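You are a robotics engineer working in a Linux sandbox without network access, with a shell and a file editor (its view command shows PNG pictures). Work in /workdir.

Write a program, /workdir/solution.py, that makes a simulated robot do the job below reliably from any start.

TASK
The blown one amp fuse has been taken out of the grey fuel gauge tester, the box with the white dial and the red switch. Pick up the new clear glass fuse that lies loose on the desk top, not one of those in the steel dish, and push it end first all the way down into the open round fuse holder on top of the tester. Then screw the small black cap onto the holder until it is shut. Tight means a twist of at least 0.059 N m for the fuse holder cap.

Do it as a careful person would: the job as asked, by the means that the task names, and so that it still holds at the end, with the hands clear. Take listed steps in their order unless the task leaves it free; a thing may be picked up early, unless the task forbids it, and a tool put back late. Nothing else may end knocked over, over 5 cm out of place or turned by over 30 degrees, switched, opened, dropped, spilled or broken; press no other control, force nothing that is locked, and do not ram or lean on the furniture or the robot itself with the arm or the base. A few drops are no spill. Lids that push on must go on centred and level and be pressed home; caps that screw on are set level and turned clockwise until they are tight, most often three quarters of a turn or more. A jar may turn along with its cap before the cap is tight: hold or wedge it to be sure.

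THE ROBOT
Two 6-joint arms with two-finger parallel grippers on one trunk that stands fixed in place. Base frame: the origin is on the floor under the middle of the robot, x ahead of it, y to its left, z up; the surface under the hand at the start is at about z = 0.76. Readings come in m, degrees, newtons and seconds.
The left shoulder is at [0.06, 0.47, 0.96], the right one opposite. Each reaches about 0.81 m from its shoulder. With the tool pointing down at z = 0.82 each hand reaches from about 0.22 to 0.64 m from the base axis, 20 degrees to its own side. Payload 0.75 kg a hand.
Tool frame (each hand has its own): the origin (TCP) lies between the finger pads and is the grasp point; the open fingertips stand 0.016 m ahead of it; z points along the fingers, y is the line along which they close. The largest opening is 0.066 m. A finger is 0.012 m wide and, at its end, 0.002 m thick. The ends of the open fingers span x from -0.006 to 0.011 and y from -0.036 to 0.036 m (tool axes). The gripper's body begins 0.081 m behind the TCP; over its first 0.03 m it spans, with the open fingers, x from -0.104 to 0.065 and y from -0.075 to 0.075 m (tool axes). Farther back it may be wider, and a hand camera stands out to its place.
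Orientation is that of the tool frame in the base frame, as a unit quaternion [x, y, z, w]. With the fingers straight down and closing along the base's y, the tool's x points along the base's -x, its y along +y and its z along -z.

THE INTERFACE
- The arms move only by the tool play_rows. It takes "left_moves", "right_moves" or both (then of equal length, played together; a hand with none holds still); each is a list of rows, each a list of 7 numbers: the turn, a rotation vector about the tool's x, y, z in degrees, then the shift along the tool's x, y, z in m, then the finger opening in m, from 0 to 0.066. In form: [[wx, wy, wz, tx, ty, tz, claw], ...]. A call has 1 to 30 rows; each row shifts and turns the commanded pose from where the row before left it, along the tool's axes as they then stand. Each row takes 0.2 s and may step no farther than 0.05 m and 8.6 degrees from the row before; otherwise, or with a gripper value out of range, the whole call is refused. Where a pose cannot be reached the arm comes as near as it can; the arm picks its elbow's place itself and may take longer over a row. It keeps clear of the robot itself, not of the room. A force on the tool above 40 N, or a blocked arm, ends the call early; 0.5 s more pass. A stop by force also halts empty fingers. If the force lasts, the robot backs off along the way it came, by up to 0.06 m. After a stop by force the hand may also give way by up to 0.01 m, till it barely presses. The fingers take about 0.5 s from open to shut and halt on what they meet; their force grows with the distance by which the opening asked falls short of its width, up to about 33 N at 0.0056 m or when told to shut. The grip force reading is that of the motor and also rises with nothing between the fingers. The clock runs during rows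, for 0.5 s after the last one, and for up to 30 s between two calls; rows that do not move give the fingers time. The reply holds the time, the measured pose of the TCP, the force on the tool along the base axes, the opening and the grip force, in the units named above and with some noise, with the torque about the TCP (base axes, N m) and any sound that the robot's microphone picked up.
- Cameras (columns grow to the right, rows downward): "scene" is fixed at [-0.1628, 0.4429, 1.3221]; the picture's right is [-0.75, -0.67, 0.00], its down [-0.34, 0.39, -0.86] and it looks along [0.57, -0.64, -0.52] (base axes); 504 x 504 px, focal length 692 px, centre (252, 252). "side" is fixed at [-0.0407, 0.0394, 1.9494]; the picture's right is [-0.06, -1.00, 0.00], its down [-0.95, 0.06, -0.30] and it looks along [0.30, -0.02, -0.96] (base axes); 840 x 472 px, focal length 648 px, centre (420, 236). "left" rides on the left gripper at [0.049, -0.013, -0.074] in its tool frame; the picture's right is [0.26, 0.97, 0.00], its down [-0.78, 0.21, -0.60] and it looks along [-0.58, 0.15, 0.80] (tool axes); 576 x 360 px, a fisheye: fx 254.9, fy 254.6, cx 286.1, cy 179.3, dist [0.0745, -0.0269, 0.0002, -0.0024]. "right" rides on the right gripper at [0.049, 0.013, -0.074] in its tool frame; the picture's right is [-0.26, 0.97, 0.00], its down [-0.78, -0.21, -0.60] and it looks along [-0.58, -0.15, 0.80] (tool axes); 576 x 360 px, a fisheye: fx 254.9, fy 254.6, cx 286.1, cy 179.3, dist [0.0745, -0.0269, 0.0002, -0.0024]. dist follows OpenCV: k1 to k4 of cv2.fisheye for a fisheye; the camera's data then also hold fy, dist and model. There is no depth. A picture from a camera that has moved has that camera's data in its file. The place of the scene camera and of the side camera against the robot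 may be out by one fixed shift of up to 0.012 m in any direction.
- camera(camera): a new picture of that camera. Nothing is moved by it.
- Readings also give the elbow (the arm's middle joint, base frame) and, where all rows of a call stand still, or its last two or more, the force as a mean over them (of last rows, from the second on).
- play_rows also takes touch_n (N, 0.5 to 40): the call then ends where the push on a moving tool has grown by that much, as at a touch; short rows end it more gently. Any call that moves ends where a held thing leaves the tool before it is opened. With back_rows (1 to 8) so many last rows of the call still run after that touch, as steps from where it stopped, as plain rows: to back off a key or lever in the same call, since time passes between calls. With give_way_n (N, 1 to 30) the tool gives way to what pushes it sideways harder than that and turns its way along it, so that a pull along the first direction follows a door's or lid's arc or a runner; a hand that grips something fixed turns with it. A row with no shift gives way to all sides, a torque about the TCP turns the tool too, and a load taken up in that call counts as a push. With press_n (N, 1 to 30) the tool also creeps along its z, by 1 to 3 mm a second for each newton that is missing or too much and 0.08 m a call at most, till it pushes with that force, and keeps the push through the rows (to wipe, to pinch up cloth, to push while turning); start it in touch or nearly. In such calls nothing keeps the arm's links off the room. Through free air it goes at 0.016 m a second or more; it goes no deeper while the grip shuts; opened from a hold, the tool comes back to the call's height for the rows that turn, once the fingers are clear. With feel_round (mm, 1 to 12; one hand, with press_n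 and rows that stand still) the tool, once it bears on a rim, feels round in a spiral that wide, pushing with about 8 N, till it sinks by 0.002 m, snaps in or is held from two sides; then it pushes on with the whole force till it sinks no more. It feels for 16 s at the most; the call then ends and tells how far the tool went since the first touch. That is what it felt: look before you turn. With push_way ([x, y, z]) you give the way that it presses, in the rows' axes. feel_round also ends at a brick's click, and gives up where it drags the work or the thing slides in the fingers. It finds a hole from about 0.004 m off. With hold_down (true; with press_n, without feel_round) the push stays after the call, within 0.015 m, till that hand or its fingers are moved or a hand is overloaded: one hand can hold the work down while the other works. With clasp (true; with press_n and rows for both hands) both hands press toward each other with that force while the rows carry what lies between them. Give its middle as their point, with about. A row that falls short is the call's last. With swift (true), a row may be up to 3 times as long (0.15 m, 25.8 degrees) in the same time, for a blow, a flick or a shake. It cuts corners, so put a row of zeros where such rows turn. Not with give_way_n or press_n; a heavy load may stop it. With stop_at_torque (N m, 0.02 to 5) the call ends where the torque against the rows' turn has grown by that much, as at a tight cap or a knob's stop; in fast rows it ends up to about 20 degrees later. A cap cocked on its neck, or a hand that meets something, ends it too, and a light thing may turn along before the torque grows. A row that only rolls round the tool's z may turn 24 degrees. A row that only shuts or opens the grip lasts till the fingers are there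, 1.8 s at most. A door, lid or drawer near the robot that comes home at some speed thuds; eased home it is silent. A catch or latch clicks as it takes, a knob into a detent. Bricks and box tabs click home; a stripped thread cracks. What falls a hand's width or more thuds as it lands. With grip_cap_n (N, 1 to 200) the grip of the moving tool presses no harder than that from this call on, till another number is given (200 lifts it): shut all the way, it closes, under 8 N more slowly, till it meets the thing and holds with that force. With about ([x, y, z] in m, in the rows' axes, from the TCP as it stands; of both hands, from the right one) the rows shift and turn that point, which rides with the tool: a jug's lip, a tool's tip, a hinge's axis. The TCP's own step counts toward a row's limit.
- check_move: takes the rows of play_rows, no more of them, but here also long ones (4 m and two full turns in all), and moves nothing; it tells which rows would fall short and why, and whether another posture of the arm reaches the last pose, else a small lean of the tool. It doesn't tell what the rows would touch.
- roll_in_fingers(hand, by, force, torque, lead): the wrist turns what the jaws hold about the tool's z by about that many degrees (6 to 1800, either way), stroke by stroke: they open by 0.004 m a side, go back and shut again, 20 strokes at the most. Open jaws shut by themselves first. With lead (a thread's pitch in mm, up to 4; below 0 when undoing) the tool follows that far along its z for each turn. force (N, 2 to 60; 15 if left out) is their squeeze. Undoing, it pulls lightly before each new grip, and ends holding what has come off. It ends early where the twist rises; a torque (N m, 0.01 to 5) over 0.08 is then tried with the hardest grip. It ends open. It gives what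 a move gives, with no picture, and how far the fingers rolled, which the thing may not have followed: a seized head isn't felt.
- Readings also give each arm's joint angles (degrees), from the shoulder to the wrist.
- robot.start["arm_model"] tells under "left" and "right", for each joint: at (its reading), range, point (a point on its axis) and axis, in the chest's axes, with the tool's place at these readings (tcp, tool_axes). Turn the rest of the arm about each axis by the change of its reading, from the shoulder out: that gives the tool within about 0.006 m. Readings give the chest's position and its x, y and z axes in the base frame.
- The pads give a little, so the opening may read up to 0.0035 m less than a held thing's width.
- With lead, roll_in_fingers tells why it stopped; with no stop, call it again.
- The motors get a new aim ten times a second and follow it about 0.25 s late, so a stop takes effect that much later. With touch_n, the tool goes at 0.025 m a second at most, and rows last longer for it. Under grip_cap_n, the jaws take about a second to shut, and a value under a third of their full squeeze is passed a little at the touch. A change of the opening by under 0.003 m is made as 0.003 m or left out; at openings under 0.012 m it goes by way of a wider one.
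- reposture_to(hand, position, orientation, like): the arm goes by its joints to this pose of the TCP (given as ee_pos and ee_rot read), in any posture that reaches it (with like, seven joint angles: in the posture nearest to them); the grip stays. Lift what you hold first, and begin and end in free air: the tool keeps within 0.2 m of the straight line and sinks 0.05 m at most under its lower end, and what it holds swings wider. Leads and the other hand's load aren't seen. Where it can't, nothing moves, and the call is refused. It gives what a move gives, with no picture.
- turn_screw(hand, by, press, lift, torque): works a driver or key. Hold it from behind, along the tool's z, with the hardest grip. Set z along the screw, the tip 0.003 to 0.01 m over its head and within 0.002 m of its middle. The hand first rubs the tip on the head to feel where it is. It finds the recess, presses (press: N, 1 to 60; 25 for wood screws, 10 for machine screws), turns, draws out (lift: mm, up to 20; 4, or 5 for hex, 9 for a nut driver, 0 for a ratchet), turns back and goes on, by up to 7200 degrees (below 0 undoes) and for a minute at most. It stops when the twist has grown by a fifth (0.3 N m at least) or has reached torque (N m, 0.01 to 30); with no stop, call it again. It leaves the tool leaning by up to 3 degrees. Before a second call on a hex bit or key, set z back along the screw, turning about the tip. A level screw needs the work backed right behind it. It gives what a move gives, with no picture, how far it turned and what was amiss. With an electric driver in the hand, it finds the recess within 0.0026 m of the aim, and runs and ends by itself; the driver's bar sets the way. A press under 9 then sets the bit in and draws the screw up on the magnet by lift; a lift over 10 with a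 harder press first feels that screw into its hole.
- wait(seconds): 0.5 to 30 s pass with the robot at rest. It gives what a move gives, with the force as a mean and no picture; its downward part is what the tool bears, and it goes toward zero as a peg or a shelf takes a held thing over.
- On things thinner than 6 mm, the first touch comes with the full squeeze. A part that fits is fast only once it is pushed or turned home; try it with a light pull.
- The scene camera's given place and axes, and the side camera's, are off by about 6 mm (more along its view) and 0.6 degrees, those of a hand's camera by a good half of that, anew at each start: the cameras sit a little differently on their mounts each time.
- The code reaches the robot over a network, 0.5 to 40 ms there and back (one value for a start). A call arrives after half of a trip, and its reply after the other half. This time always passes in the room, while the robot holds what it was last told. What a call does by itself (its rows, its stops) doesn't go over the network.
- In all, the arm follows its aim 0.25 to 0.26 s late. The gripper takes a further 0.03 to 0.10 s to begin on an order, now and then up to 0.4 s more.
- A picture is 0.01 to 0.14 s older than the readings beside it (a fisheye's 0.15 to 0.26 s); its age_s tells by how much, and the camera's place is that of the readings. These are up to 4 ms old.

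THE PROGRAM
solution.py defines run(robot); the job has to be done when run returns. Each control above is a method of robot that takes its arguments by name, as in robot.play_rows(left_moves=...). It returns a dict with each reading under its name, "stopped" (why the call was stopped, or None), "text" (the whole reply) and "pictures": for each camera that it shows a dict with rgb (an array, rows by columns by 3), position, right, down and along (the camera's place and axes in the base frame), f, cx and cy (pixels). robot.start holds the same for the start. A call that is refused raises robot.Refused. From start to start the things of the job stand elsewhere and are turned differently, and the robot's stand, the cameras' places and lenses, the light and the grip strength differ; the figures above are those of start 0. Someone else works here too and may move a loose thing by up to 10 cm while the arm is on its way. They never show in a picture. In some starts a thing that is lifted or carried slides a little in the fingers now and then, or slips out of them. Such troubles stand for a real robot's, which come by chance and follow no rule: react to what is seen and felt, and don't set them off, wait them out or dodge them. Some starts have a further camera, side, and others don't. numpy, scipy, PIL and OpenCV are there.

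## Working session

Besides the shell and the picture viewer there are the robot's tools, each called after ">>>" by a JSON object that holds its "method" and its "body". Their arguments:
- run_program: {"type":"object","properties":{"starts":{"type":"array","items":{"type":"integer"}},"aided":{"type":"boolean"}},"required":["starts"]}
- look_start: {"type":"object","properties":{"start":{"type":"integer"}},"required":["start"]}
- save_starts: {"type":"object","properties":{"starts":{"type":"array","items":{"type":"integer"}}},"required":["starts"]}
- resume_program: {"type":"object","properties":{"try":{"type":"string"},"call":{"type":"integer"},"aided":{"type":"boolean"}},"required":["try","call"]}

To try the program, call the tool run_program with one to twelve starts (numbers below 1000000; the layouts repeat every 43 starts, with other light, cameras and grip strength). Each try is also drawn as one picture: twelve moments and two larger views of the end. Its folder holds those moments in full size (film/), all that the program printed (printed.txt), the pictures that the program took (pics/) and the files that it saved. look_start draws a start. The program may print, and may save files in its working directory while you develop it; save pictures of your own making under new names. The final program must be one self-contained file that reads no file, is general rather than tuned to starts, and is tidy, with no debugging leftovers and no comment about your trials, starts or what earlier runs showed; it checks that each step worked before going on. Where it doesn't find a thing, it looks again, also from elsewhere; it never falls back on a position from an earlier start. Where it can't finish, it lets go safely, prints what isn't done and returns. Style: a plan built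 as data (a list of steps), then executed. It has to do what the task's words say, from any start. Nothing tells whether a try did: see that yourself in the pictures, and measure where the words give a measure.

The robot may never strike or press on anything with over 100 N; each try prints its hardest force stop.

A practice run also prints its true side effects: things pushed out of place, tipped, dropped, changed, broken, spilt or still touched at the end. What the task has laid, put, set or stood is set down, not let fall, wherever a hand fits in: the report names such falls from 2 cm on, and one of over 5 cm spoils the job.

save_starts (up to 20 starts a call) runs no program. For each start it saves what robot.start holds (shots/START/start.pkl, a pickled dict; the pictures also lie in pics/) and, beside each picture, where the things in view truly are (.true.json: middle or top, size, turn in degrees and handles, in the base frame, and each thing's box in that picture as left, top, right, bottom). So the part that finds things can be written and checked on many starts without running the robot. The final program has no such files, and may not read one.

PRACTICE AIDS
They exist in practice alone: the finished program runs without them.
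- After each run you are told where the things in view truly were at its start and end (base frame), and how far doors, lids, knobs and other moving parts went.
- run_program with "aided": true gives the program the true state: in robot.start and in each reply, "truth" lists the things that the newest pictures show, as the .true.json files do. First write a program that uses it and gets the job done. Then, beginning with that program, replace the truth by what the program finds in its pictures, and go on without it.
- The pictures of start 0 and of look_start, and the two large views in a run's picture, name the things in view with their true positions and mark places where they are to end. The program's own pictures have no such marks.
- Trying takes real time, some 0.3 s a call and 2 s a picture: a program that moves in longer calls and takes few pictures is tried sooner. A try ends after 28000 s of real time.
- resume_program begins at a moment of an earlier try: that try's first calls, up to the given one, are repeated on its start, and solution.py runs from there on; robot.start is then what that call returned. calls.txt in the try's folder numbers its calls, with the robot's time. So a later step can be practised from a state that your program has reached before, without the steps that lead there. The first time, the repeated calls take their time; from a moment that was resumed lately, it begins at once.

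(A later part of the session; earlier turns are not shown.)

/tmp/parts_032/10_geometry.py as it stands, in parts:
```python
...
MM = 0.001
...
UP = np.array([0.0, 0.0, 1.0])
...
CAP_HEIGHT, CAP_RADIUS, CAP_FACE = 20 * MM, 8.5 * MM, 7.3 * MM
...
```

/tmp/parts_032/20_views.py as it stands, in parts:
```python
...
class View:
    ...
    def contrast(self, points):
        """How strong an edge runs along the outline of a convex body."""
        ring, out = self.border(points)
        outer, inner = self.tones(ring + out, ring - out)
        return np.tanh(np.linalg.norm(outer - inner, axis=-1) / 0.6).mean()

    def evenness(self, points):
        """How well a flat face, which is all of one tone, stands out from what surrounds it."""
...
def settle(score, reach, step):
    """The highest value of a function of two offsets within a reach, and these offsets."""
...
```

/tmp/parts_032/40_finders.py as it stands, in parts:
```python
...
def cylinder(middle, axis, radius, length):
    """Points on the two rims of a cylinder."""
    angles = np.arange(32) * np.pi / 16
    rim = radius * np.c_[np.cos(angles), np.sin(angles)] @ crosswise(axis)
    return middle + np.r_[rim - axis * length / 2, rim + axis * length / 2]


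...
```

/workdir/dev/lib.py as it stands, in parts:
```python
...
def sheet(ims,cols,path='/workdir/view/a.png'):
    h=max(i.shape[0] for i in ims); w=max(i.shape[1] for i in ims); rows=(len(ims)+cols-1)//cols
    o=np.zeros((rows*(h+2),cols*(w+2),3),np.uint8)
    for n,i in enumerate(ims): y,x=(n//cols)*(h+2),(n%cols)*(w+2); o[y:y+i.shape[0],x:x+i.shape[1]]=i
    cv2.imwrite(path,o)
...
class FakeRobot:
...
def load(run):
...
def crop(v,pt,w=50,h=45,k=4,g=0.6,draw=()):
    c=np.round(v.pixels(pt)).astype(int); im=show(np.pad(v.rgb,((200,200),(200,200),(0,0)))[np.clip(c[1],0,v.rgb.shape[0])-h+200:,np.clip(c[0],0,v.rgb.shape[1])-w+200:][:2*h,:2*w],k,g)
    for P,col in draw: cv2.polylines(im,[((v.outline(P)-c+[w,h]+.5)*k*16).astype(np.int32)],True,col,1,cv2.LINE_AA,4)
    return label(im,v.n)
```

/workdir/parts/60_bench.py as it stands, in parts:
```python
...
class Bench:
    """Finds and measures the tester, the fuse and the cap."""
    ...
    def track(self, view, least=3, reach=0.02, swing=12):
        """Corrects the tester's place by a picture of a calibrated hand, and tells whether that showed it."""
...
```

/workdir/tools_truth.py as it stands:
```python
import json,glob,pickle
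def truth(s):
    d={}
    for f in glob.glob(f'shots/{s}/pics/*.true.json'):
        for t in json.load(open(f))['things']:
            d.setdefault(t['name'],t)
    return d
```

>>> {"method": "run_program", "body": {"starts": [86,94,92,108,95,113,100,96], "aided": true}}

```text
start 86: the program ran to its end; ended at 495 s after 444 calls; force stops 0; side effects: none; picture: runs/034_start86/film.png
truly, at the start (base frame, m): one amp fuse middle [0.37, -0.06, 0.763], turned -90.0 degrees; tester fuse holder top [0.288, 0.033, 0.794], turned -102.0 degrees; fuel gauge tester middle [0.327, 0.078, 0.795], turned -102.0 degrees; fuel gauge needle middle [0.327, 0.127, 0.812], turned to -0.0 degrees (shut 0.0, open 100.0); tester switch middle [0.297, 0.073, 0.814], turned to -10.0 degrees (shut -10.0, open 10.0); tester battery middle [0.378, 0.113, 0.796], turned -102.0 degrees; fuse holder cap middle [0.44, -0.08, 0.77], turned -90.0 degrees; test probe middle [0.514, 0.262, 0.768], turned 108.0 degrees; smoked five amp fuse middle [0.61, -0.088, 0.767], turned -90.0 degrees; fuse dish middle [0.61, -0.065, 0.77], turned -90.0 degrees; fifteen amp fuse middle [0.614, -0.076, 0.767], turned -95.0 degrees; test probe middle [0.54, 0.253, 0.768], turned 104.0 degrees; smoked one amp fuse middle [0.635, -0.07, 0.767], turned 0.0 degrees; keyboard tray middle [0.439, 0.12, 0.648], slid to 0.0 (shut 0.0, open 0.28); red lead plug middle [0.628, 0.27, 0.797], turned -70.0 degrees; black lead plug middle [0.61, 0.302, 0.797], turned -70.0 degrees
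truly, at the end (base frame, m): one amp fuse middle [0.292, 0.031, 0.81], turned -97.0 degrees; tester fuse holder top [0.292, 0.031, 0.794], turned -102.0 degrees; fuel gauge tester middle [0.331, 0.076, 0.795], turned -102.0 degrees; fuel gauge needle middle [0.329, 0.126, 0.812], turned to 0.0 degrees (shut 0.0, open 100.0); tester switch middle [0.3, 0.071, 0.814], turned to -10.0 degrees (shut -10.0, open 10.0); tester battery middle [0.381, 0.112, 0.796], turned -102.0 degrees; test probe middle [0.514, 0.262, 0.768], turned 108.0 degrees; fuse holder cap middle [0.292, 0.031, 0.821], turned 108.0 degrees; test probe middle [0.54, 0.253, 0.768], turned 104.0 degrees
truly, parts that move: fuel gauge needle turns from 0 (shut) to 100 (open) degrees: -0 at the start, -0 to -0 on the way, 0 at the end; tester switch turns from -10 (shut) to 10 (open) degrees: -10 at the start, -10 to -10 on the way, -10 at the end; keyboard tray slides from 0 (shut) to 280 (open) mm: 0 at the start, 0 to 0 on the way, 0 at the end; multimeter dial turns from 0 (shut) to 135 (open) degrees: 0 at the start, 0 to 0 on the way, 0 at the end; soldering iron power key slides from 0 (shut) to 1 (open) mm: -0 at the start, -0 to -0 on the way, -0 at the end; monitor power key slides from 0 (shut) to 1 (open) mm: -0 at the start, -0 to -0 on the way, -0 at the end
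route fuse [ 0.3728 -0.0658  0.7632] 1.05 right 178 0 [ 0.334  -0.0657  0.7632]
route fuse [ 0.339  -0.0583  0.7632] 1.0 right 165 0 [ 0.3349 -0.0583  0.7632]
route fuse [ 0.3346 -0.0662  0.7632] 0.59 right 345 45 None
held 0.77 [-0.1  0.  21.4]
press [-4.6 -6.4] 3 6.3
landed [0. 0. 0.] [ 0.8  1.  -6.4]
fuse top 0.83 [0.6 0.8]
press [15.8 15.7] 6 21.7
fuse top 0.99 [ 1.8 -2.9]
route cap [ 0.4431 -0.0863  0.77  ] 0.94 right 30 15 None
held 0.7 [ 2.7  0.1 12.6]
landed [0. 0. 0.] [-0.6 -0.1 -7.1]
press [8.9 1.1] 8 11.7
twists 39 0.07 [0.09 0.15 0.15 0.17 0.21 0.2  0.39] [ 1.8 -1.   9.8]

start 94: the program ran to its end; ended at 403 s after 366 calls; force stops 0; side effects: none; picture: runs/034_start94/film.png
truly, at the start (base frame, m): one amp fuse middle [0.37, -0.06, 0.763], turned -90.0 degrees; tester fuse holder top [0.35, 0.022, 0.794], turned -111.0 degrees; fuel gauge tester middle [0.395, 0.06, 0.795], turned -111.0 degrees; fuel gauge needle middle [0.401, 0.109, 0.812], turned to -0.0 degrees (shut 0.0, open 100.0); tester switch middle [0.364, 0.06, 0.814], turned to -10.0 degrees (shut -10.0, open 10.0); tester battery middle [0.45, 0.087, 0.796], turned -111.0 degrees; test probe middle [0.514, 0.262, 0.768], turned 108.0 degrees; test probe middle [0.54, 0.253, 0.768], turned 104.0 degrees; fuse holder cap middle [0.44, -0.08, 0.77], turned -90.0 degrees; red lead plug middle [0.628, 0.27, 0.797], turned -70.0 degrees; black lead plug middle [0.61, 0.302, 0.797], turned -70.0 degrees; multimeter dial middle [0.663, 0.305, 0.801], turned to 0.0 degrees (shut 0.0, open 135.0); five amp fuse middle [0.61, -0.064, 0.767], turned -85.0 degrees; multimeter middle [0.678, 0.31, 0.78], turned -70.0 degrees; fuse dish middle [0.61, -0.065, 0.77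], turned -90.0 degrees; test lead middle [0.667, 0.319, 0.764]
truly, at the end (base frame, m): one amp fuse middle [0.35, 0.02, 0.81], turned -161.0 degrees; tester fuse holder top [0.35, 0.02, 0.794], turned -114.0 degrees; fuel gauge tester middle [0.397, 0.056, 0.795], turned -114.0 degrees; fuel gauge needle middle [0.406, 0.104, 0.812], turned to 0.0 degrees (shut 0.0, open 100.0); tester switch middle [0.366, 0.057, 0.814], turned to -10.0 degrees (shut -10.0, open 10.0); test probe middle [0.514, 0.262, 0.768], turned 108.0 degrees; fuse holder cap middle [0.35, 0.02, 0.821], turned 90.0 degrees; test probe middle [0.54, 0.253, 0.768], turned 104.0 degrees; tester battery middle [0.454, 0.08, 0.796], turned -114.0 degrees
truly, parts that move: fuel gauge needle turns from 0 (shut) to 100 (open) degrees: -0 at the start, -0 to -0 on the way, 0 at the end; tester switch turns from -10 (shut) to 10 (open) degrees: -10 at the start, -10 to -10 on the way, -10 at the end; multimeter dial turns from 0 (shut) to 135 (open) degrees: 0 at the start, 0 to 0 on the way, 0 at the end; soldering iron power key slides from 0 (shut) to 1 (open) mm: -0 at the start, -0 to -0 on the way, -0 at the end; monitor power key slides from 0 (shut) to 1 (open) mm: -0 at the start, -0 to -0 on the way, -0 at the end
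route fuse [ 0.3811 -0.07    0.7632] 0.62 right -1 45 None
held 0.83 [ 0.5  1.  20.1]
landed [0. 0. 0.] [ 1.   2.  -6.2]
fuse top 0.95 [0.9 2.4]
press [26.2 17.2] 9 18.1
fuse top 0.95 [0.  0.5]
route cap [ 0.4511 -0.0914  0.77  ] 0.94 right 30 15 None
held 0.69 [ 1.8  0.4 12.6]
landed [0. 0. 0.] [ 1.5  1.4 -0.1]
fuse top 0.95 [ 0.1 -0.9]
landed [0. 0. 0.] [-0.   0.2 -8.2]
press [7.8 1.4] 7 12.3
twists 36 0.06 [0.03 0.08 0.1  0.1  0.1  0.26 0.29] [ 0.4 -1.2  9.1]

start 92: the program ran to its end; ended at 316 s after 297 calls; force stops 0; side effects: none; picture: runs/034_start92/film.png
truly, at the start (base frame, m): one amp fuse middle [0.37, -0.11, 0.763], turned -90.0 degrees; tester fuse holder top [0.296, 0.021, 0.794], turned -112.0 degrees; fuel gauge tester middle [0.342, 0.058, 0.795], turned -112.0 degrees; fuel gauge needle middle [0.349, 0.107, 0.812], turned to -0.0 degrees (shut 0.0, open 100.0); tester switch middle [0.311, 0.058, 0.814], turned to -10.0 degrees (shut -10.0, open 10.0); tester battery middle [0.398, 0.084, 0.796], turned -112.0 degrees; fuse holder cap middle [0.44, -0.13, 0.77], turned -90.0 degrees; test probe middle [0.514, 0.212, 0.768], turned 108.0 degrees; test probe middle [0.539, 0.203, 0.768], turned 104.0 degrees; smoked five amp fuse middle [0.61, -0.138, 0.767], turned -90.0 degrees; five amp fuse middle [0.61, -0.114, 0.767], turned -85.0 degrees; fuse dish middle [0.61, -0.115, 0.77], turned -90.0 degrees; smoked one amp fuse middle [0.635, -0.12, 0.767], turned 0.0 degrees; black lead plug middle [0.61, 0.252, 0.797], turned -70.0 degrees; red lead plug middle [0.628, 0.22, 0.797], turned -70.0 degrees; soldering iron middle [0.721, -0.28, 0.8], turned 0.0 degrees
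truly, at the end (base frame, m): one amp fuse middle [0.295, 0.021, 0.81], turned -158.0 degrees; tester fuse holder top [0.295, 0.021, 0.794], turned -112.0 degrees; fuel gauge tester middle [0.341, 0.058, 0.795], turned -112.0 degrees; fuel gauge needle middle [0.349, 0.107, 0.812], turned to 0.0 degrees (shut 0.0, open 100.0); tester switch middle [0.311, 0.058, 0.814], turned to -10.0 degrees (shut -10.0, open 10.0); tester battery middle [0.398, 0.083, 0.796], turned -112.0 degrees; test probe middle [0.514, 0.212, 0.768], turned 108.0 degrees; fuse holder cap middle [0.295, 0.021, 0.821], turned -75.0 degrees
truly, parts that move: fuel gauge needle turns from 0 (shut) to 100 (open) degrees: -0 at the start, -0 to -0 on the way, 0 at the end; tester switch turns from -10 (shut) to 10 (open) degrees: -10 at the start, -10 to -10 on the way, -10 at the end; multimeter dial turns from 0 (shut) to 135 (open) degrees: 0 at the start, 0 to 0 on the way, 0 at the end; monitor power key slides from 0 (shut) to 1 (open) mm: -0 at the start, -0 to -0 on the way, -0 at the end; soldering iron power key slides from 0 (shut) to 1 (open) mm: -0 at the start, -0 to -0 on the way, -0 at the end
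route fuse [ 0.3728 -0.1118  0.7632] 0.61 right -1 45 None
held 0.77 [-0.3  0.5 20.9]
landed [0. 0. 0.] [ 0.7  1.3 -6.9]
fuse top 0.89 [-0.1  1.5]
press [20.9 15.8] 8 18.8
fuse top 0.94 [-0.2  1. ]
route cap [ 0.4435 -0.1321  0.77  ] 1.02 right 0 0 None
held 0.71 [ 2.8  0.1 11.7]
landed [0. 0. 0.] [ 0.5  0.5 -7.7]
press [8.3 1.8] 7 15.3
twists 39 0.05 [0.06 0.06 0.07 0.18 0.12 0.15 0.38] [0.  0.3 9.7]

start 108: the program ran to its end; ended at 683 s after 690 calls; force stops 0; side effects: none; picture: runs/034_start108/film.png
truly, at the start (base frame, m): one amp fuse middle [0.42, -0.01, 0.763], turned -90.0 degrees; tester fuse holder top [0.453, 0.06, 0.794], turned 3.0 degrees; fuel gauge tester middle [0.4, 0.086, 0.795], turned 3.0 degrees; fuel gauge needle middle [0.352, 0.073, 0.812], turned to -0.0 degrees (shut 0.0, open 100.0); tester switch middle [0.412, 0.059, 0.814], turned to -10.0 degrees (shut -10.0, open 10.0); fuse holder cap middle [0.49, -0.03, 0.77], turned -90.0 degrees; tester battery middle [0.353, 0.127, 0.796], turned 3.0 degrees; smoked five amp fuse middle [0.66, -0.038, 0.767], turned -90.0 degrees; five amp fuse middle [0.66, -0.014, 0.767], turned -85.0 degrees; fifteen amp fuse middle [0.664, -0.026, 0.767], turned -95.0 degrees; fuse dish middle [0.66, -0.015, 0.77], turned -90.0 degrees; test probe middle [0.564, 0.312, 0.768], turned 108.0 degrees; smoked one amp fuse middle [0.685, -0.02, 0.767], turned 0.0 degrees
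truly, at the end (base frame, m): one amp fuse middle [0.457, 0.065, 0.81], turned -83.0 degrees; tester fuse holder top [0.457, 0.065, 0.794], turned 2.0 degrees; fuel gauge tester middle [0.404, 0.092, 0.795], turned 2.0 degrees; tester battery middle [0.358, 0.133, 0.796], turned 2.0 degrees; fuel gauge needle middle [0.357, 0.08, 0.812], turned to 0.0 degrees (shut 0.0, open 100.0); tester switch middle [0.416, 0.064, 0.814], turned to -10.0 degrees (shut -10.0, open 10.0); test probe middle [0.564, 0.312, 0.768], turned 108.0 degrees; fuse holder cap middle [0.457, 0.065, 0.821], turned 79.0 degrees
truly, parts that move: fuel gauge needle turns from 0 (shut) to 100 (open) degrees: -0 at the start, -0 to -0 on the way, 0 at the end; tester switch turns from -10 (shut) to 10 (open) degrees: -10 at the start, -10 to -10 on the way, -10 at the end; monitor power key slides from 0 (shut) to 1 (open) mm: -0 at the start, -0 to -0 on the way, -0 at the end; soldering iron power key slides from 0 (shut) to 1 (open) mm: -0 at the start, -0 to -0 on the way, -0 at the end
route fuse [ 0.4226 -0.0023  0.7632] 0.6 right 91 15 [ 0.4063 -0.0228  0.7632]
route fuse [ 0.4073 -0.0223  0.7632] 0.84 right 104 45 None
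held 0.63 [ 0.4  0.6 20.6]
in hand 0.96 [ 2.4  0.  -2.4]
landed [0. 0. 0.] [1.7 1.7 3.5]
landed [0. 0. 0.] [ 1.6  1.7 -0.1]
landed [0. 0. 0.] [1.5 2.  2.6]
in hand 0.75 [ 1.1  0.1 -1.1]
trouble, trying to put the fuse into the holder: the fuse has slipped
route fuse [ 0.4092 -0.0148  0.7632] 0.83 right 103 45 None
held 0.6 [ 0.4  0.5 20.9]
in hand 0.61 [ 1.7  0.  -1.7]
landed [0. 0. 0.] [-0.1  0.7  1.5]
landed [-0.2 -0.5  0. ] [0.3 2.6 2.4]
press [-1.8 -6.6] 7 10.9
landed [-0.2 -0.5  0. ] [ 2.7  1.4 -6.6]
fuse top 0.91 [1.9 2.8]
press [24.2 16.6] 16 19.5
fuse top 0.94 [0.2 0.5]
route cap [ 0.4934 -0.0217  0.77  ] 0.65 right 60 30 None
held 0.79 [ 5.6  0.1 12.1]
landed [0. 0. 0.] [-0.1  1.8  0.5]
fuse top 0.95 [ 0.1 -0.2]
in hand 0.8 [-0.1  0.1 -0.2]
landed [ 0.  -0.2  0. ] [-0.4 -0.9 -8.4]
press [7.6 0.6] 11 12.7
twists 40 0.06 [0.11 0.1  0.16 0.11 0.15 0.26 0.36] [ 0.2 -0.   9.2]

start 95: the program ran to its end; ended at 451 s after 416 calls; force stops 0; side effects: none; picture: runs/034_start95/film.png
truly, at the start (base frame, m): one amp fuse middle [0.42, -0.11, 0.763], turned -90.0 degrees; tester fuse holder top [0.394, 0.14, 0.794], turned 94.0 degrees; fuel gauge tester middle [0.37, 0.086, 0.795], turned 94.0 degrees; tester switch middle [0.397, 0.1, 0.814], turned to -10.0 degrees (shut -10.0, open 10.0); fuel gauge needle middle [0.384, 0.039, 0.812], turned to -0.0 degrees (shut 0.0, open 100.0); tester battery middle [0.331, 0.038, 0.796], turned 94.0 degrees; fuse holder cap middle [0.49, -0.13, 0.77], turned -90.0 degrees; test probe middle [0.564, 0.212, 0.768], turned 108.0 degrees; test probe middle [0.589, 0.203, 0.768], turned 104.0 degrees; smoked five amp fuse middle [0.66, -0.138, 0.767], turned -90.0 degrees; five amp fuse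 middle [0.66, -0.114, 0.767], turned -85.0 degrees; fuse dish middle [0.66, -0.115, 0.77], turned -90.0 degrees; fifteen amp fuse middle [0.664, -0.126, 0.767], turned -95.0 degrees
truly, at the end (base frame, m): one amp fuse middle [0.394, 0.14, 0.81], turned -159.0 degrees; tester fuse holder top [0.394, 0.14, 0.794], turned 95.0 degrees; fuel gauge tester middle [0.37, 0.086, 0.795], turned 95.0 degrees; fuse holder cap middle [0.394, 0.14, 0.821], turned -175.0 degrees; tester switch middle [0.397, 0.1, 0.814], turned to -10.0 degrees (shut -10.0, open 10.0); tester battery middle [0.331, 0.038, 0.796], turned 95.0 degrees; fuel gauge needle middle [0.385, 0.039, 0.812], turned to 0.0 degrees (shut 0.0, open 100.0)
truly, parts that move: tester switch turns from -10 (shut) to 10 (open) degrees: -10 at the start, -10 to -10 on the way, -10 at the end; fuel gauge needle turns from 0 (shut) to 100 (open) degrees: -0 at the start, -0 to -0 on the way, 0 at the end; multimeter dial turns from 0 (shut) to 135 (open) degrees: 0 at the start, 0 to 0 on the way, 0 at the end; soldering iron power key slides from 0 (shut) to 1 (open) mm: -0 at the start, -0 to -0 on the way, -0 at the end; monitor power key slides from 0 (shut) to 1 (open) mm: -0 at the start, -0 to -0 on the way, -0 at the end
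route fuse [ 0.4172 -0.1093  0.7632] 0.64 right 0 45 None
held 0.79 [ 0.5  0.5 19.9]
landed [0. 0. 0.] [ 1.2  1.3 -6. ]
fuse top 0.97 [0.8 0.8]
press [25.5 16. ] 9 19.9
fuse top 0.89 [ 0.4 -0.2]
route cap [ 0.4875 -0.1291  0.77  ] 0.94 right 30 15 [ 0.3176 -0.0313  0.77  ]
held 0.72 [ 3.3  0.1 11.9]
route cap [ 0.3324 -0.0241  0.77  ] 0.87 left 270 15 None
held 0.75 [ 3.   0.  12.3]
landed [0. 0. 0.] [-0.2 -0.2 -8.1]
press [7.9 1.3] 6 14.7
twists 38 0.06 [0.07 0.12 0.11 0.15 0.19 0.15 0.33] [ 0.3 -1.2 10.8]

start 113: the program ran to its end; ended at 518 s after 489 calls; force stops 0; side effects: none; picture: runs/034_start113/film.png
truly, at the start (base frame, m): one amp fuse middle [0.37, -0.06, 0.763], turned -90.0 degrees; tester fuse holder top [0.433, 0.184, 0.794], turned 63.0 degrees; fuel gauge tester middle [0.385, 0.151, 0.795], turned 63.0 degrees; fuse holder cap middle [0.44, -0.08, 0.77], turned -90.0 degrees; test probe middle [0.514, 0.262, 0.768], turned 108.0 degrees; tester switch middle [0.415, 0.148, 0.814], turned to -10.0 degrees (shut -10.0, open 10.0); test probe middle [0.54, 0.253, 0.768], turned 104.0 degrees; black lead plug middle [0.61, 0.302, 0.797], turned -70.0 degrees; fuel gauge needle middle [0.373, 0.103, 0.812], turned to -0.0 degrees (shut 0.0, open 100.0); red lead plug middle [0.628, 0.27, 0.797], turned -70.0 degrees; tester battery middle [0.326, 0.129, 0.796], turned 63.0 degrees; multimeter dial middle [0.663, 0.305, 0.801], turned to 0.0 degrees (shut 0.0, open 135.0); multimeter middle [0.678, 0.31, 0.78], turned -70.0 degrees; test lead middle [0.667, 0.319, 0.764]; test lead middle [0.687, 0.316, 0.766]; smoked five amp fuse middle [0.61, -0.088, 0.767], turned -90.0 degrees
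truly, at the end (base frame, m): one amp fuse middle [0.436, 0.184, 0.81], turned -57.0 degrees; tester fuse holder top [0.435, 0.184, 0.794], turned 63.0 degrees; fuel gauge tester middle [0.386, 0.151, 0.795], turned 63.0 degrees; fuse holder cap middle [0.435, 0.184, 0.821], turned 134.0 degrees; tester battery middle [0.328, 0.13, 0.796], turned 63.0 degrees; tester switch middle [0.417, 0.148, 0.814], turned to -10.0 degrees (shut -10.0, open 10.0); fuel gauge needle middle [0.374, 0.103, 0.812], turned to 0.0 degrees (shut 0.0, open 100.0); test probe middle [0.514, 0.262, 0.768], turned 108.0 degrees; test probe middle [0.54, 0.253, 0.768], turned 104.0 degrees; black lead plug middle [0.61, 0.302, 0.797], turned -70.0 degrees
truly, parts that move: tester switch turns from -10 (shut) to 10 (open) degrees: -10 at the start, -10 to -10 on the way, -10 at the end; fuel gauge needle turns from 0 (shut) to 100 (open) degrees: -0 at the start, -0 to -0 on the way, 0 at the end; multimeter dial turns from 0 (shut) to 135 (open) degrees: 0 at the start, 0 to 0 on the way, 0 at the end; soldering iron power key slides from 0 (shut) to 1 (open) mm: -0 at the start, -0 to -0 on the way, -0 at the end; monitor power key slides from 0 (shut) to 1 (open) mm: -0 at the start, -0 to -0 on the way, -0 at the end
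route fuse [ 0.3649 -0.0539  0.7632] 1.04 right 270 0 [ 0.34   -0.0107  0.7632]
calibrated left 10 0.42
route fuse [ 0.3719 -0.0039  0.7632] 0.94 left 347 45 None
held 0.78 [ 1.1  0.4 20.2]
landed [0. 0. 0.] [-0.2 -0.7 -7.5]
fuse top 0.86 [-0.6  1.6]
press [17.3 16.3] 5 20.2
fuse top 0.99 [ 0.9 -0.4]
route cap [ 0.4358 -0.0736  0.77  ] 0.94 right 60 15 [ 0.3602 -0.0102  0.77  ]
held 0.63 [ 5.   0.2 12.3]
route cap [0.3939 0.0011 0.77  ] 0.85 left 300 15 None
held 0.72 [ 3.4 -0.1 12.8]
landed [0. 0. 0.] [ 0.  -0.1 -7. ]
press [9. 3.] 6 15.6
twists 39 0.03 [0.1  0.1  0.12 0.13 0.16 0.14 0.23] [0.3 0.4 8.8]

start 100: the program ran to its end; ended at 473 s after 426 calls; force stops 0; side effects: none; picture: runs/034_start100/film.png
truly, at the start (base frame, m): one amp fuse middle [0.37, -0.06, 0.763], turned -90.0 degrees; tester fuse holder top [0.382, 0.136, 0.794], turned 83.0 degrees; fuel gauge tester middle [0.348, 0.087, 0.795], turned 83.0 degrees; tester switch middle [0.377, 0.095, 0.814], turned to -10.0 degrees (shut -10.0, open 10.0); fuel gauge needle middle [0.353, 0.038, 0.812], turned to -0.0 degrees (shut 0.0, open 100.0); tester battery middle [0.3, 0.047, 0.796], turned 83.0 degrees; test probe middle [0.514, 0.262, 0.768], turned 108.0 degrees; test probe middle [0.539, 0.253, 0.768], turned 104.0 degrees; black lead plug middle [0.61, 0.302, 0.797], turned -70.0 degrees; red lead plug middle [0.628, 0.27, 0.797], turned -70.0 degrees; fuse holder cap middle [0.44, -0.08, 0.77], turned -90.0 degrees; multimeter dial middle [0.663, 0.305, 0.801], turned to 0.0 degrees (shut 0.0, open 135.0); multimeter middle [0.677, 0.311, 0.78], turned -70.0 degrees; test lead middle [0.666, 0.319, 0.764]; test lead middle [0.687, 0.317, 0.766];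 fuse dish middle [0.61, -0.065, 0.77], turned -90.0 degrees
truly, at the end (base frame, m): one amp fuse middle [0.383, 0.135, 0.81], turned -161.0 degrees; tester fuse holder top [0.383, 0.135, 0.794], turned 83.0 degrees; fuel gauge tester middle [0.348, 0.087, 0.795], turned 83.0 degrees; fuse holder cap middle [0.383, 0.135, 0.821], turned 106.0 degrees; tester switch middle [0.378, 0.095, 0.814], turned to -10.0 degrees (shut -10.0, open 10.0); test probe middle [0.514, 0.262, 0.768], turned 108.0 degrees; tester battery middle [0.3, 0.047, 0.796], turned 83.0 degrees; fuel gauge needle middle [0.353, 0.038, 0.812], turned to 0.0 degrees (shut 0.0, open 100.0); test probe middle [0.539, 0.253, 0.768], turned 104.0 degrees
truly, parts that move: tester switch turns from -10 (shut) to 10 (open) degrees: -10 at the start, -10 to -10 on the way, -10 at the end; fuel gauge needle turns from 0 (shut) to 100 (open) degrees: -0 at the start, -0 to -0 on the way, 0 at the end; multimeter dial turns from 0 (shut) to 135 (open) degrees: 0 at the start, 0 to 0 on the way, 0 at the end; soldering iron power key slides from 0 (shut) to 1 (open) mm: -0 at the start, -0 to -0 on the way, -0 at the end; monitor power key slides from 0 (shut) to 1 (open) mm: -0 at the start, -0 to -0 on the way, -0 at the end
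route fuse [ 0.3594 -0.0497  0.7632] 0.63 right 2 45 None
held 0.8 [ 0.1  0.4 21.1]
press [-4.6 -6.2] 4 8.9
landed [0. 0. 0.] [ 1.2  2.8 -6.2]
fuse top 0.91 [0.4 1.8]
press [24.6 16.6] 9 19.3
fuse top 0.94 [ 2.  -2.5]
route cap [ 0.4306 -0.0685  0.77  ] 0.94 right 60 15 [ 0.3067 -0.033   0.77  ]
held 0.66 [ 0.4 -0.1 14.2]
route cap [ 0.3158 -0.0422  0.77  ] 0.86 left 300 15 None
held 0.7 [ 2.4  0.1 12.1]
landed [0. 0. 0.] [ 0.8 -0.1 -7.6]
press [8.4 1. ] 8 12.0
twists 43 0.03 [0.06 0.03 0.05 0.09 0.16 0.16 0.27] [ 0.6 -2.5  8.6]

start 96: the program ran to its end; ended at 504 s after 448 calls; force stops 0; side effects: none; picture: runs/034_start96/film.png
truly, at the start (base frame, m): one amp fuse middle [0.42, -0.06, 0.763], turned -90.0 degrees; tester fuse holder top [0.408, 0.092, 0.794], turned 88.0 degrees; fuel gauge tester middle [0.378, 0.041, 0.795], turned 88.0 degrees; tester switch middle [0.406, 0.052, 0.814], turned to -10.0 degrees (shut -10.0, open 10.0); fuel gauge needle middle [0.387, -0.007, 0.812], turned to -0.0 degrees (shut 0.0, open 100.0); tester battery middle [0.333, -0.002, 0.796], turned 88.0 degrees; fuse holder cap middle [0.49, -0.08, 0.77], turned -90.0 degrees; test probe middle [0.564, 0.262, 0.768], turned 108.0 degrees; test probe middle [0.59, 0.253, 0.768], turned 104.0 degrees; red lead plug middle [0.678, 0.27, 0.797], turned -70.0 degrees; black lead plug middle [0.66, 0.302, 0.797], turned -70.0 degrees; five amp fuse middle [0.66, -0.064, 0.767], turned -85.0 degrees
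truly, at the end (base frame, m): tester fuse holder top [0.409, 0.094, 0.794], turned 88.0 degrees; fuel gauge tester middle [0.378, 0.043, 0.795], turned 88.0 degrees; fuse holder cap middle [0.409, 0.094, 0.821], turned 120.0 degrees; tester switch middle [0.407, 0.054, 0.814], turned to -10.0 degrees (shut -10.0, open 10.0); test probe middle [0.564, 0.262, 0.768], turned 108.0 degrees
truly, parts that move: tester switch turns from -10 (shut) to 10 (open) degrees: -10 at the start, -10 to -10 on the way, -10 at the end; fuel gauge needle turns from 0 (shut) to 100 (open) degrees: -0 at the start, -0 to -0 on the way, 0 at the end; monitor power key slides from 0 (shut) to 1 (open) mm: -0 at the start, -0 to -0 on the way, -0 at the end
route fuse [ 0.4194 -0.0571  0.7632] 0.92 right 89 15 [ 0.4242 -0.0968  0.7632]
route fuse [ 0.4252 -0.0964  0.7632] 0.76 right 91 45 None
held 0.73 [-0.2 -0.1 20.8]
press [-3.8 -6.8] 3 7.7
landed [0. 0. 0.] [ 0.3  0.7 -6.8]
calibrated left 10 0.51
fuse top 0.95 [-0.4 -0.2]
press [22.3 16.2] 9 20.0
fuse top 0.98 [ 0.2 -0.2]
route cap [ 0.4902 -0.0759  0.77  ] 0.55 right 0 30 None
held 0.9 [ 2.4 -0.1 14. ]
landed [0. 0. 0.] [ 1.5  2.9 -1. ]
fuse top 0.99 [ 0.4 -0.4]
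landed [0. 0. 0.] [-0.5 -0.7 -6.6]
press [9.4 1.2] 11 12.7
twists 39 0.05 [0.07 0.06 0.15 0.16 0.18 0.22 0.27] [-0.3  0.6  9.4]
```

```bash
cd /workdir && python3 - <<'E'
import glob,re
H=[];T=[]
for f in sorted(glob.glob('runs/0[23]*/printed.txt')):
    if f<'runs/024': continue
    L=open(f).read().splitlines()
    for i,l in enumerate(L):
        if l.startswith('twists'):
            T.append(int(l.split()[1]))
            p=[m for m in L[:i] if m.startswith('press')][-1]; H.append(float(re.findall(r'-?\d+\.\d*',p)[1]))
print(sorted(H)); print(sorted(T))
E
cat > dev/capchk.py <<'E'
exec(open('dev/lib.py').read())
import re
for run in sorted(glob.glob('runs/'+sys.argv[1])):
    D,V,A=load(run[5:]); out=run[5:]; E={e['n']:e for e in D['log']}
    snd=set(s for e in D['log'] if 'rep' in e for s in re.findall(r'(?i)sound[^\n]*|heard[^\n]*',e['rep']['text']))
    b=Bench(FakeRobot(D['start']))
    for tag in ('sight_fuse','retire'):
        vs=[v for v in V if tag in v.who]
        if not vs: continue
        v=vs[-1]; b.holder,b.yaw=E[v.n]['extra']['holder'],float(E[v.n]['extra']['yaw']); b.track(v,3,0.05,20)
        def score(o):
            face=cylinder(b.holder+np.r_[o,0.021],UP,CAP_FACE,0); body=cylinder(b.holder+np.r_[o,0.0104],UP,CAP_RADIUS,0.0188)
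            return (v.contrast(face)+v.evenness(face)+v.contrast(body))/3
        c,o=settle(score,4*MM,0.5*MM); out+=f' | {tag} {c:.2f} {(o/MM).round(1)}'
    print(out,snd or '',flush=True)
E
python3 dev/capchk.py '034*'; python3 dev/capchk.py '02[56]*'
```

```text
[-0.6, -0.6, -0.2, -0.2, -0.2, 0.2, 0.2, 0.5, 0.6, 0.6, 0.7, 1.0, 1.0, 1.0, 1.1, 1.1, 1.1, 1.2, 1.2, 1.3, 1.4, 1.4, 1.5, 1.6, 1.7, 1.8, 1.8, 1.8, 1.9, 2.0, 2.1, 2.3, 2.3, 2.4, 2.7, 3.0, 3.6, 5.0]
[21, 27, 35, 35, 35, 35, 36, 36, 36, 36, 37, 37, 37, 37, 38, 38, 38, 38, 38, 38, 38, 39, 39, 39, 39, 39, 39, 39, 39, 39, 40, 40, 40, 40, 40, 40, 43, 45]
034_start100 | sight_fuse 0.38 [-0.5 -3.4] | retire 0.47 [-0.8 -3.9] 
034_start108 | sight_fuse 0.35 [-4.5 -3.8] | retire 0.68 [-0.6  0.1] 
034_start113 | sight_fuse 0.30 [ 4.  -1.4] | retire 0.54 [-0.1 -0.1] 
034_start86 | sight_fuse 0.33 [-4.5 -3.1] | retire 0.32 [-4.4  0.6] 
034_start92 | sight_fuse 0.38 [-4.1 -2.9] | retire 0.70 [0.6 0. ] 
034_start94 | sight_fuse 0.38 [-1.4  4.5] | retire 0.65 [0. 0.] 
034_start95 | sight_fuse 0.43 [-1.8 -3. ] | retire 0.56 [-0.2 -0.2] 
034_start96 | sight_fuse 0.33 [ 2.2 -2.6] | retire 0.36 [-0.6 -1.6] 
025_start55 | retire 0.30 [ 3.2 -1.4] 
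025_start56 
025_start57 | retire 0.37 [-0.4 -4.1] 
025_start58 | retire 0.56 [ 0.  -0.1] 
025_start60 | retire 0.62 [-0.2 -0.1] 
025_start61 | retire 0.58 [-0.1  0.2] 
025_start62 | retire 0.48 [-0.1  0.6] 
025_start63 | retire 0.52 [ 0.4 -0.1] 
026_start56 | sight_fuse 0.39 [-2.2 -4. ] | retire 0.71 [-0.1  0.2] 
026_start64 | sight_fuse 0.37 [ 3.6 -3.4] | retire 0.54 [ 0.  -0.1] 
026_start66 | sight_fuse 0.36 [ 2.9 -1.1] | retire 0.49 [ 2.8 -4.2] 
026_start67 | sight_fuse 0.36 [4.2 4.5] | retire 0.57 [-0.4  0. ] 
026_start68 | sight_fuse 0.36 [-1.8 -3. ] | retire 0.59 [0.2 0. ] 
026_start70 | sight_fuse 0.48 [ 3.2 -4.5] | retire 0.48 [-0.5 -0.5] 
026_start71 | sight_fuse 0.33 [ 3.1 -0.8] | retire 0.49 [-0.5 -4.5] 
026_start72 | sight_fuse 0.36 [1.8 1.9] | retire 0.54 [-0.1 -1.4] 
```

```bash
cd /workdir && grep -E "^twists (21|27) " -A2 runs/0[23]*/printed.txt | cut -c1-170; python3 - <<'E'
exec(open('dev/lib.py').read())
ims=[]
for run in ['034_start100','034_start108','034_start86','034_start96','025_start55','025_start57','026_start66','026_start71','026_start70','034_start95']:
    D,V,A=load(run); E={e['n']:e for e in D['log']}; b=Bench(FakeRobot(D['start']))
    v=[v for v in V if 'retire' in v.who][-1]; b.holder,b.yaw=E[v.n]['extra']['holder'],float(E[v.n]['extra']['yaw']); b.track(v,3,0.05,20)
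    ims.append(crop(v,b.holder+0.01*UP,30,30,4,draw=[(cylinder(b.holder+0.021*UP,UP,CAP_FACE,0),(0,255,0))]))
sheet(ims,5)
E
```

```text
runs/024_start16/printed.txt:twists 27 0.02 [0.01 0.1  0.05 0.02 0.05 0.06 0.07] [ 3.1 -0.9 10.8]
runs/024_start16/printed.txt-twists 37 0.02 [-0.    0.03  0.01  0.09  0.07  0.26  0.28] [ 2.1  0.  11.3]
--
runs/029_start59/printed.txt:twists 21 0.0 [-0.   -0.02  0.01  0.04  0.02  0.01  0.04] [1.2 0.4 7.7]
runs/029_start59/printed.txt-twists 39 0.01 [0.02 0.   0.07 0.1  0.14 0.13 0.22] [ 3.1 -0.5 11. ]
```

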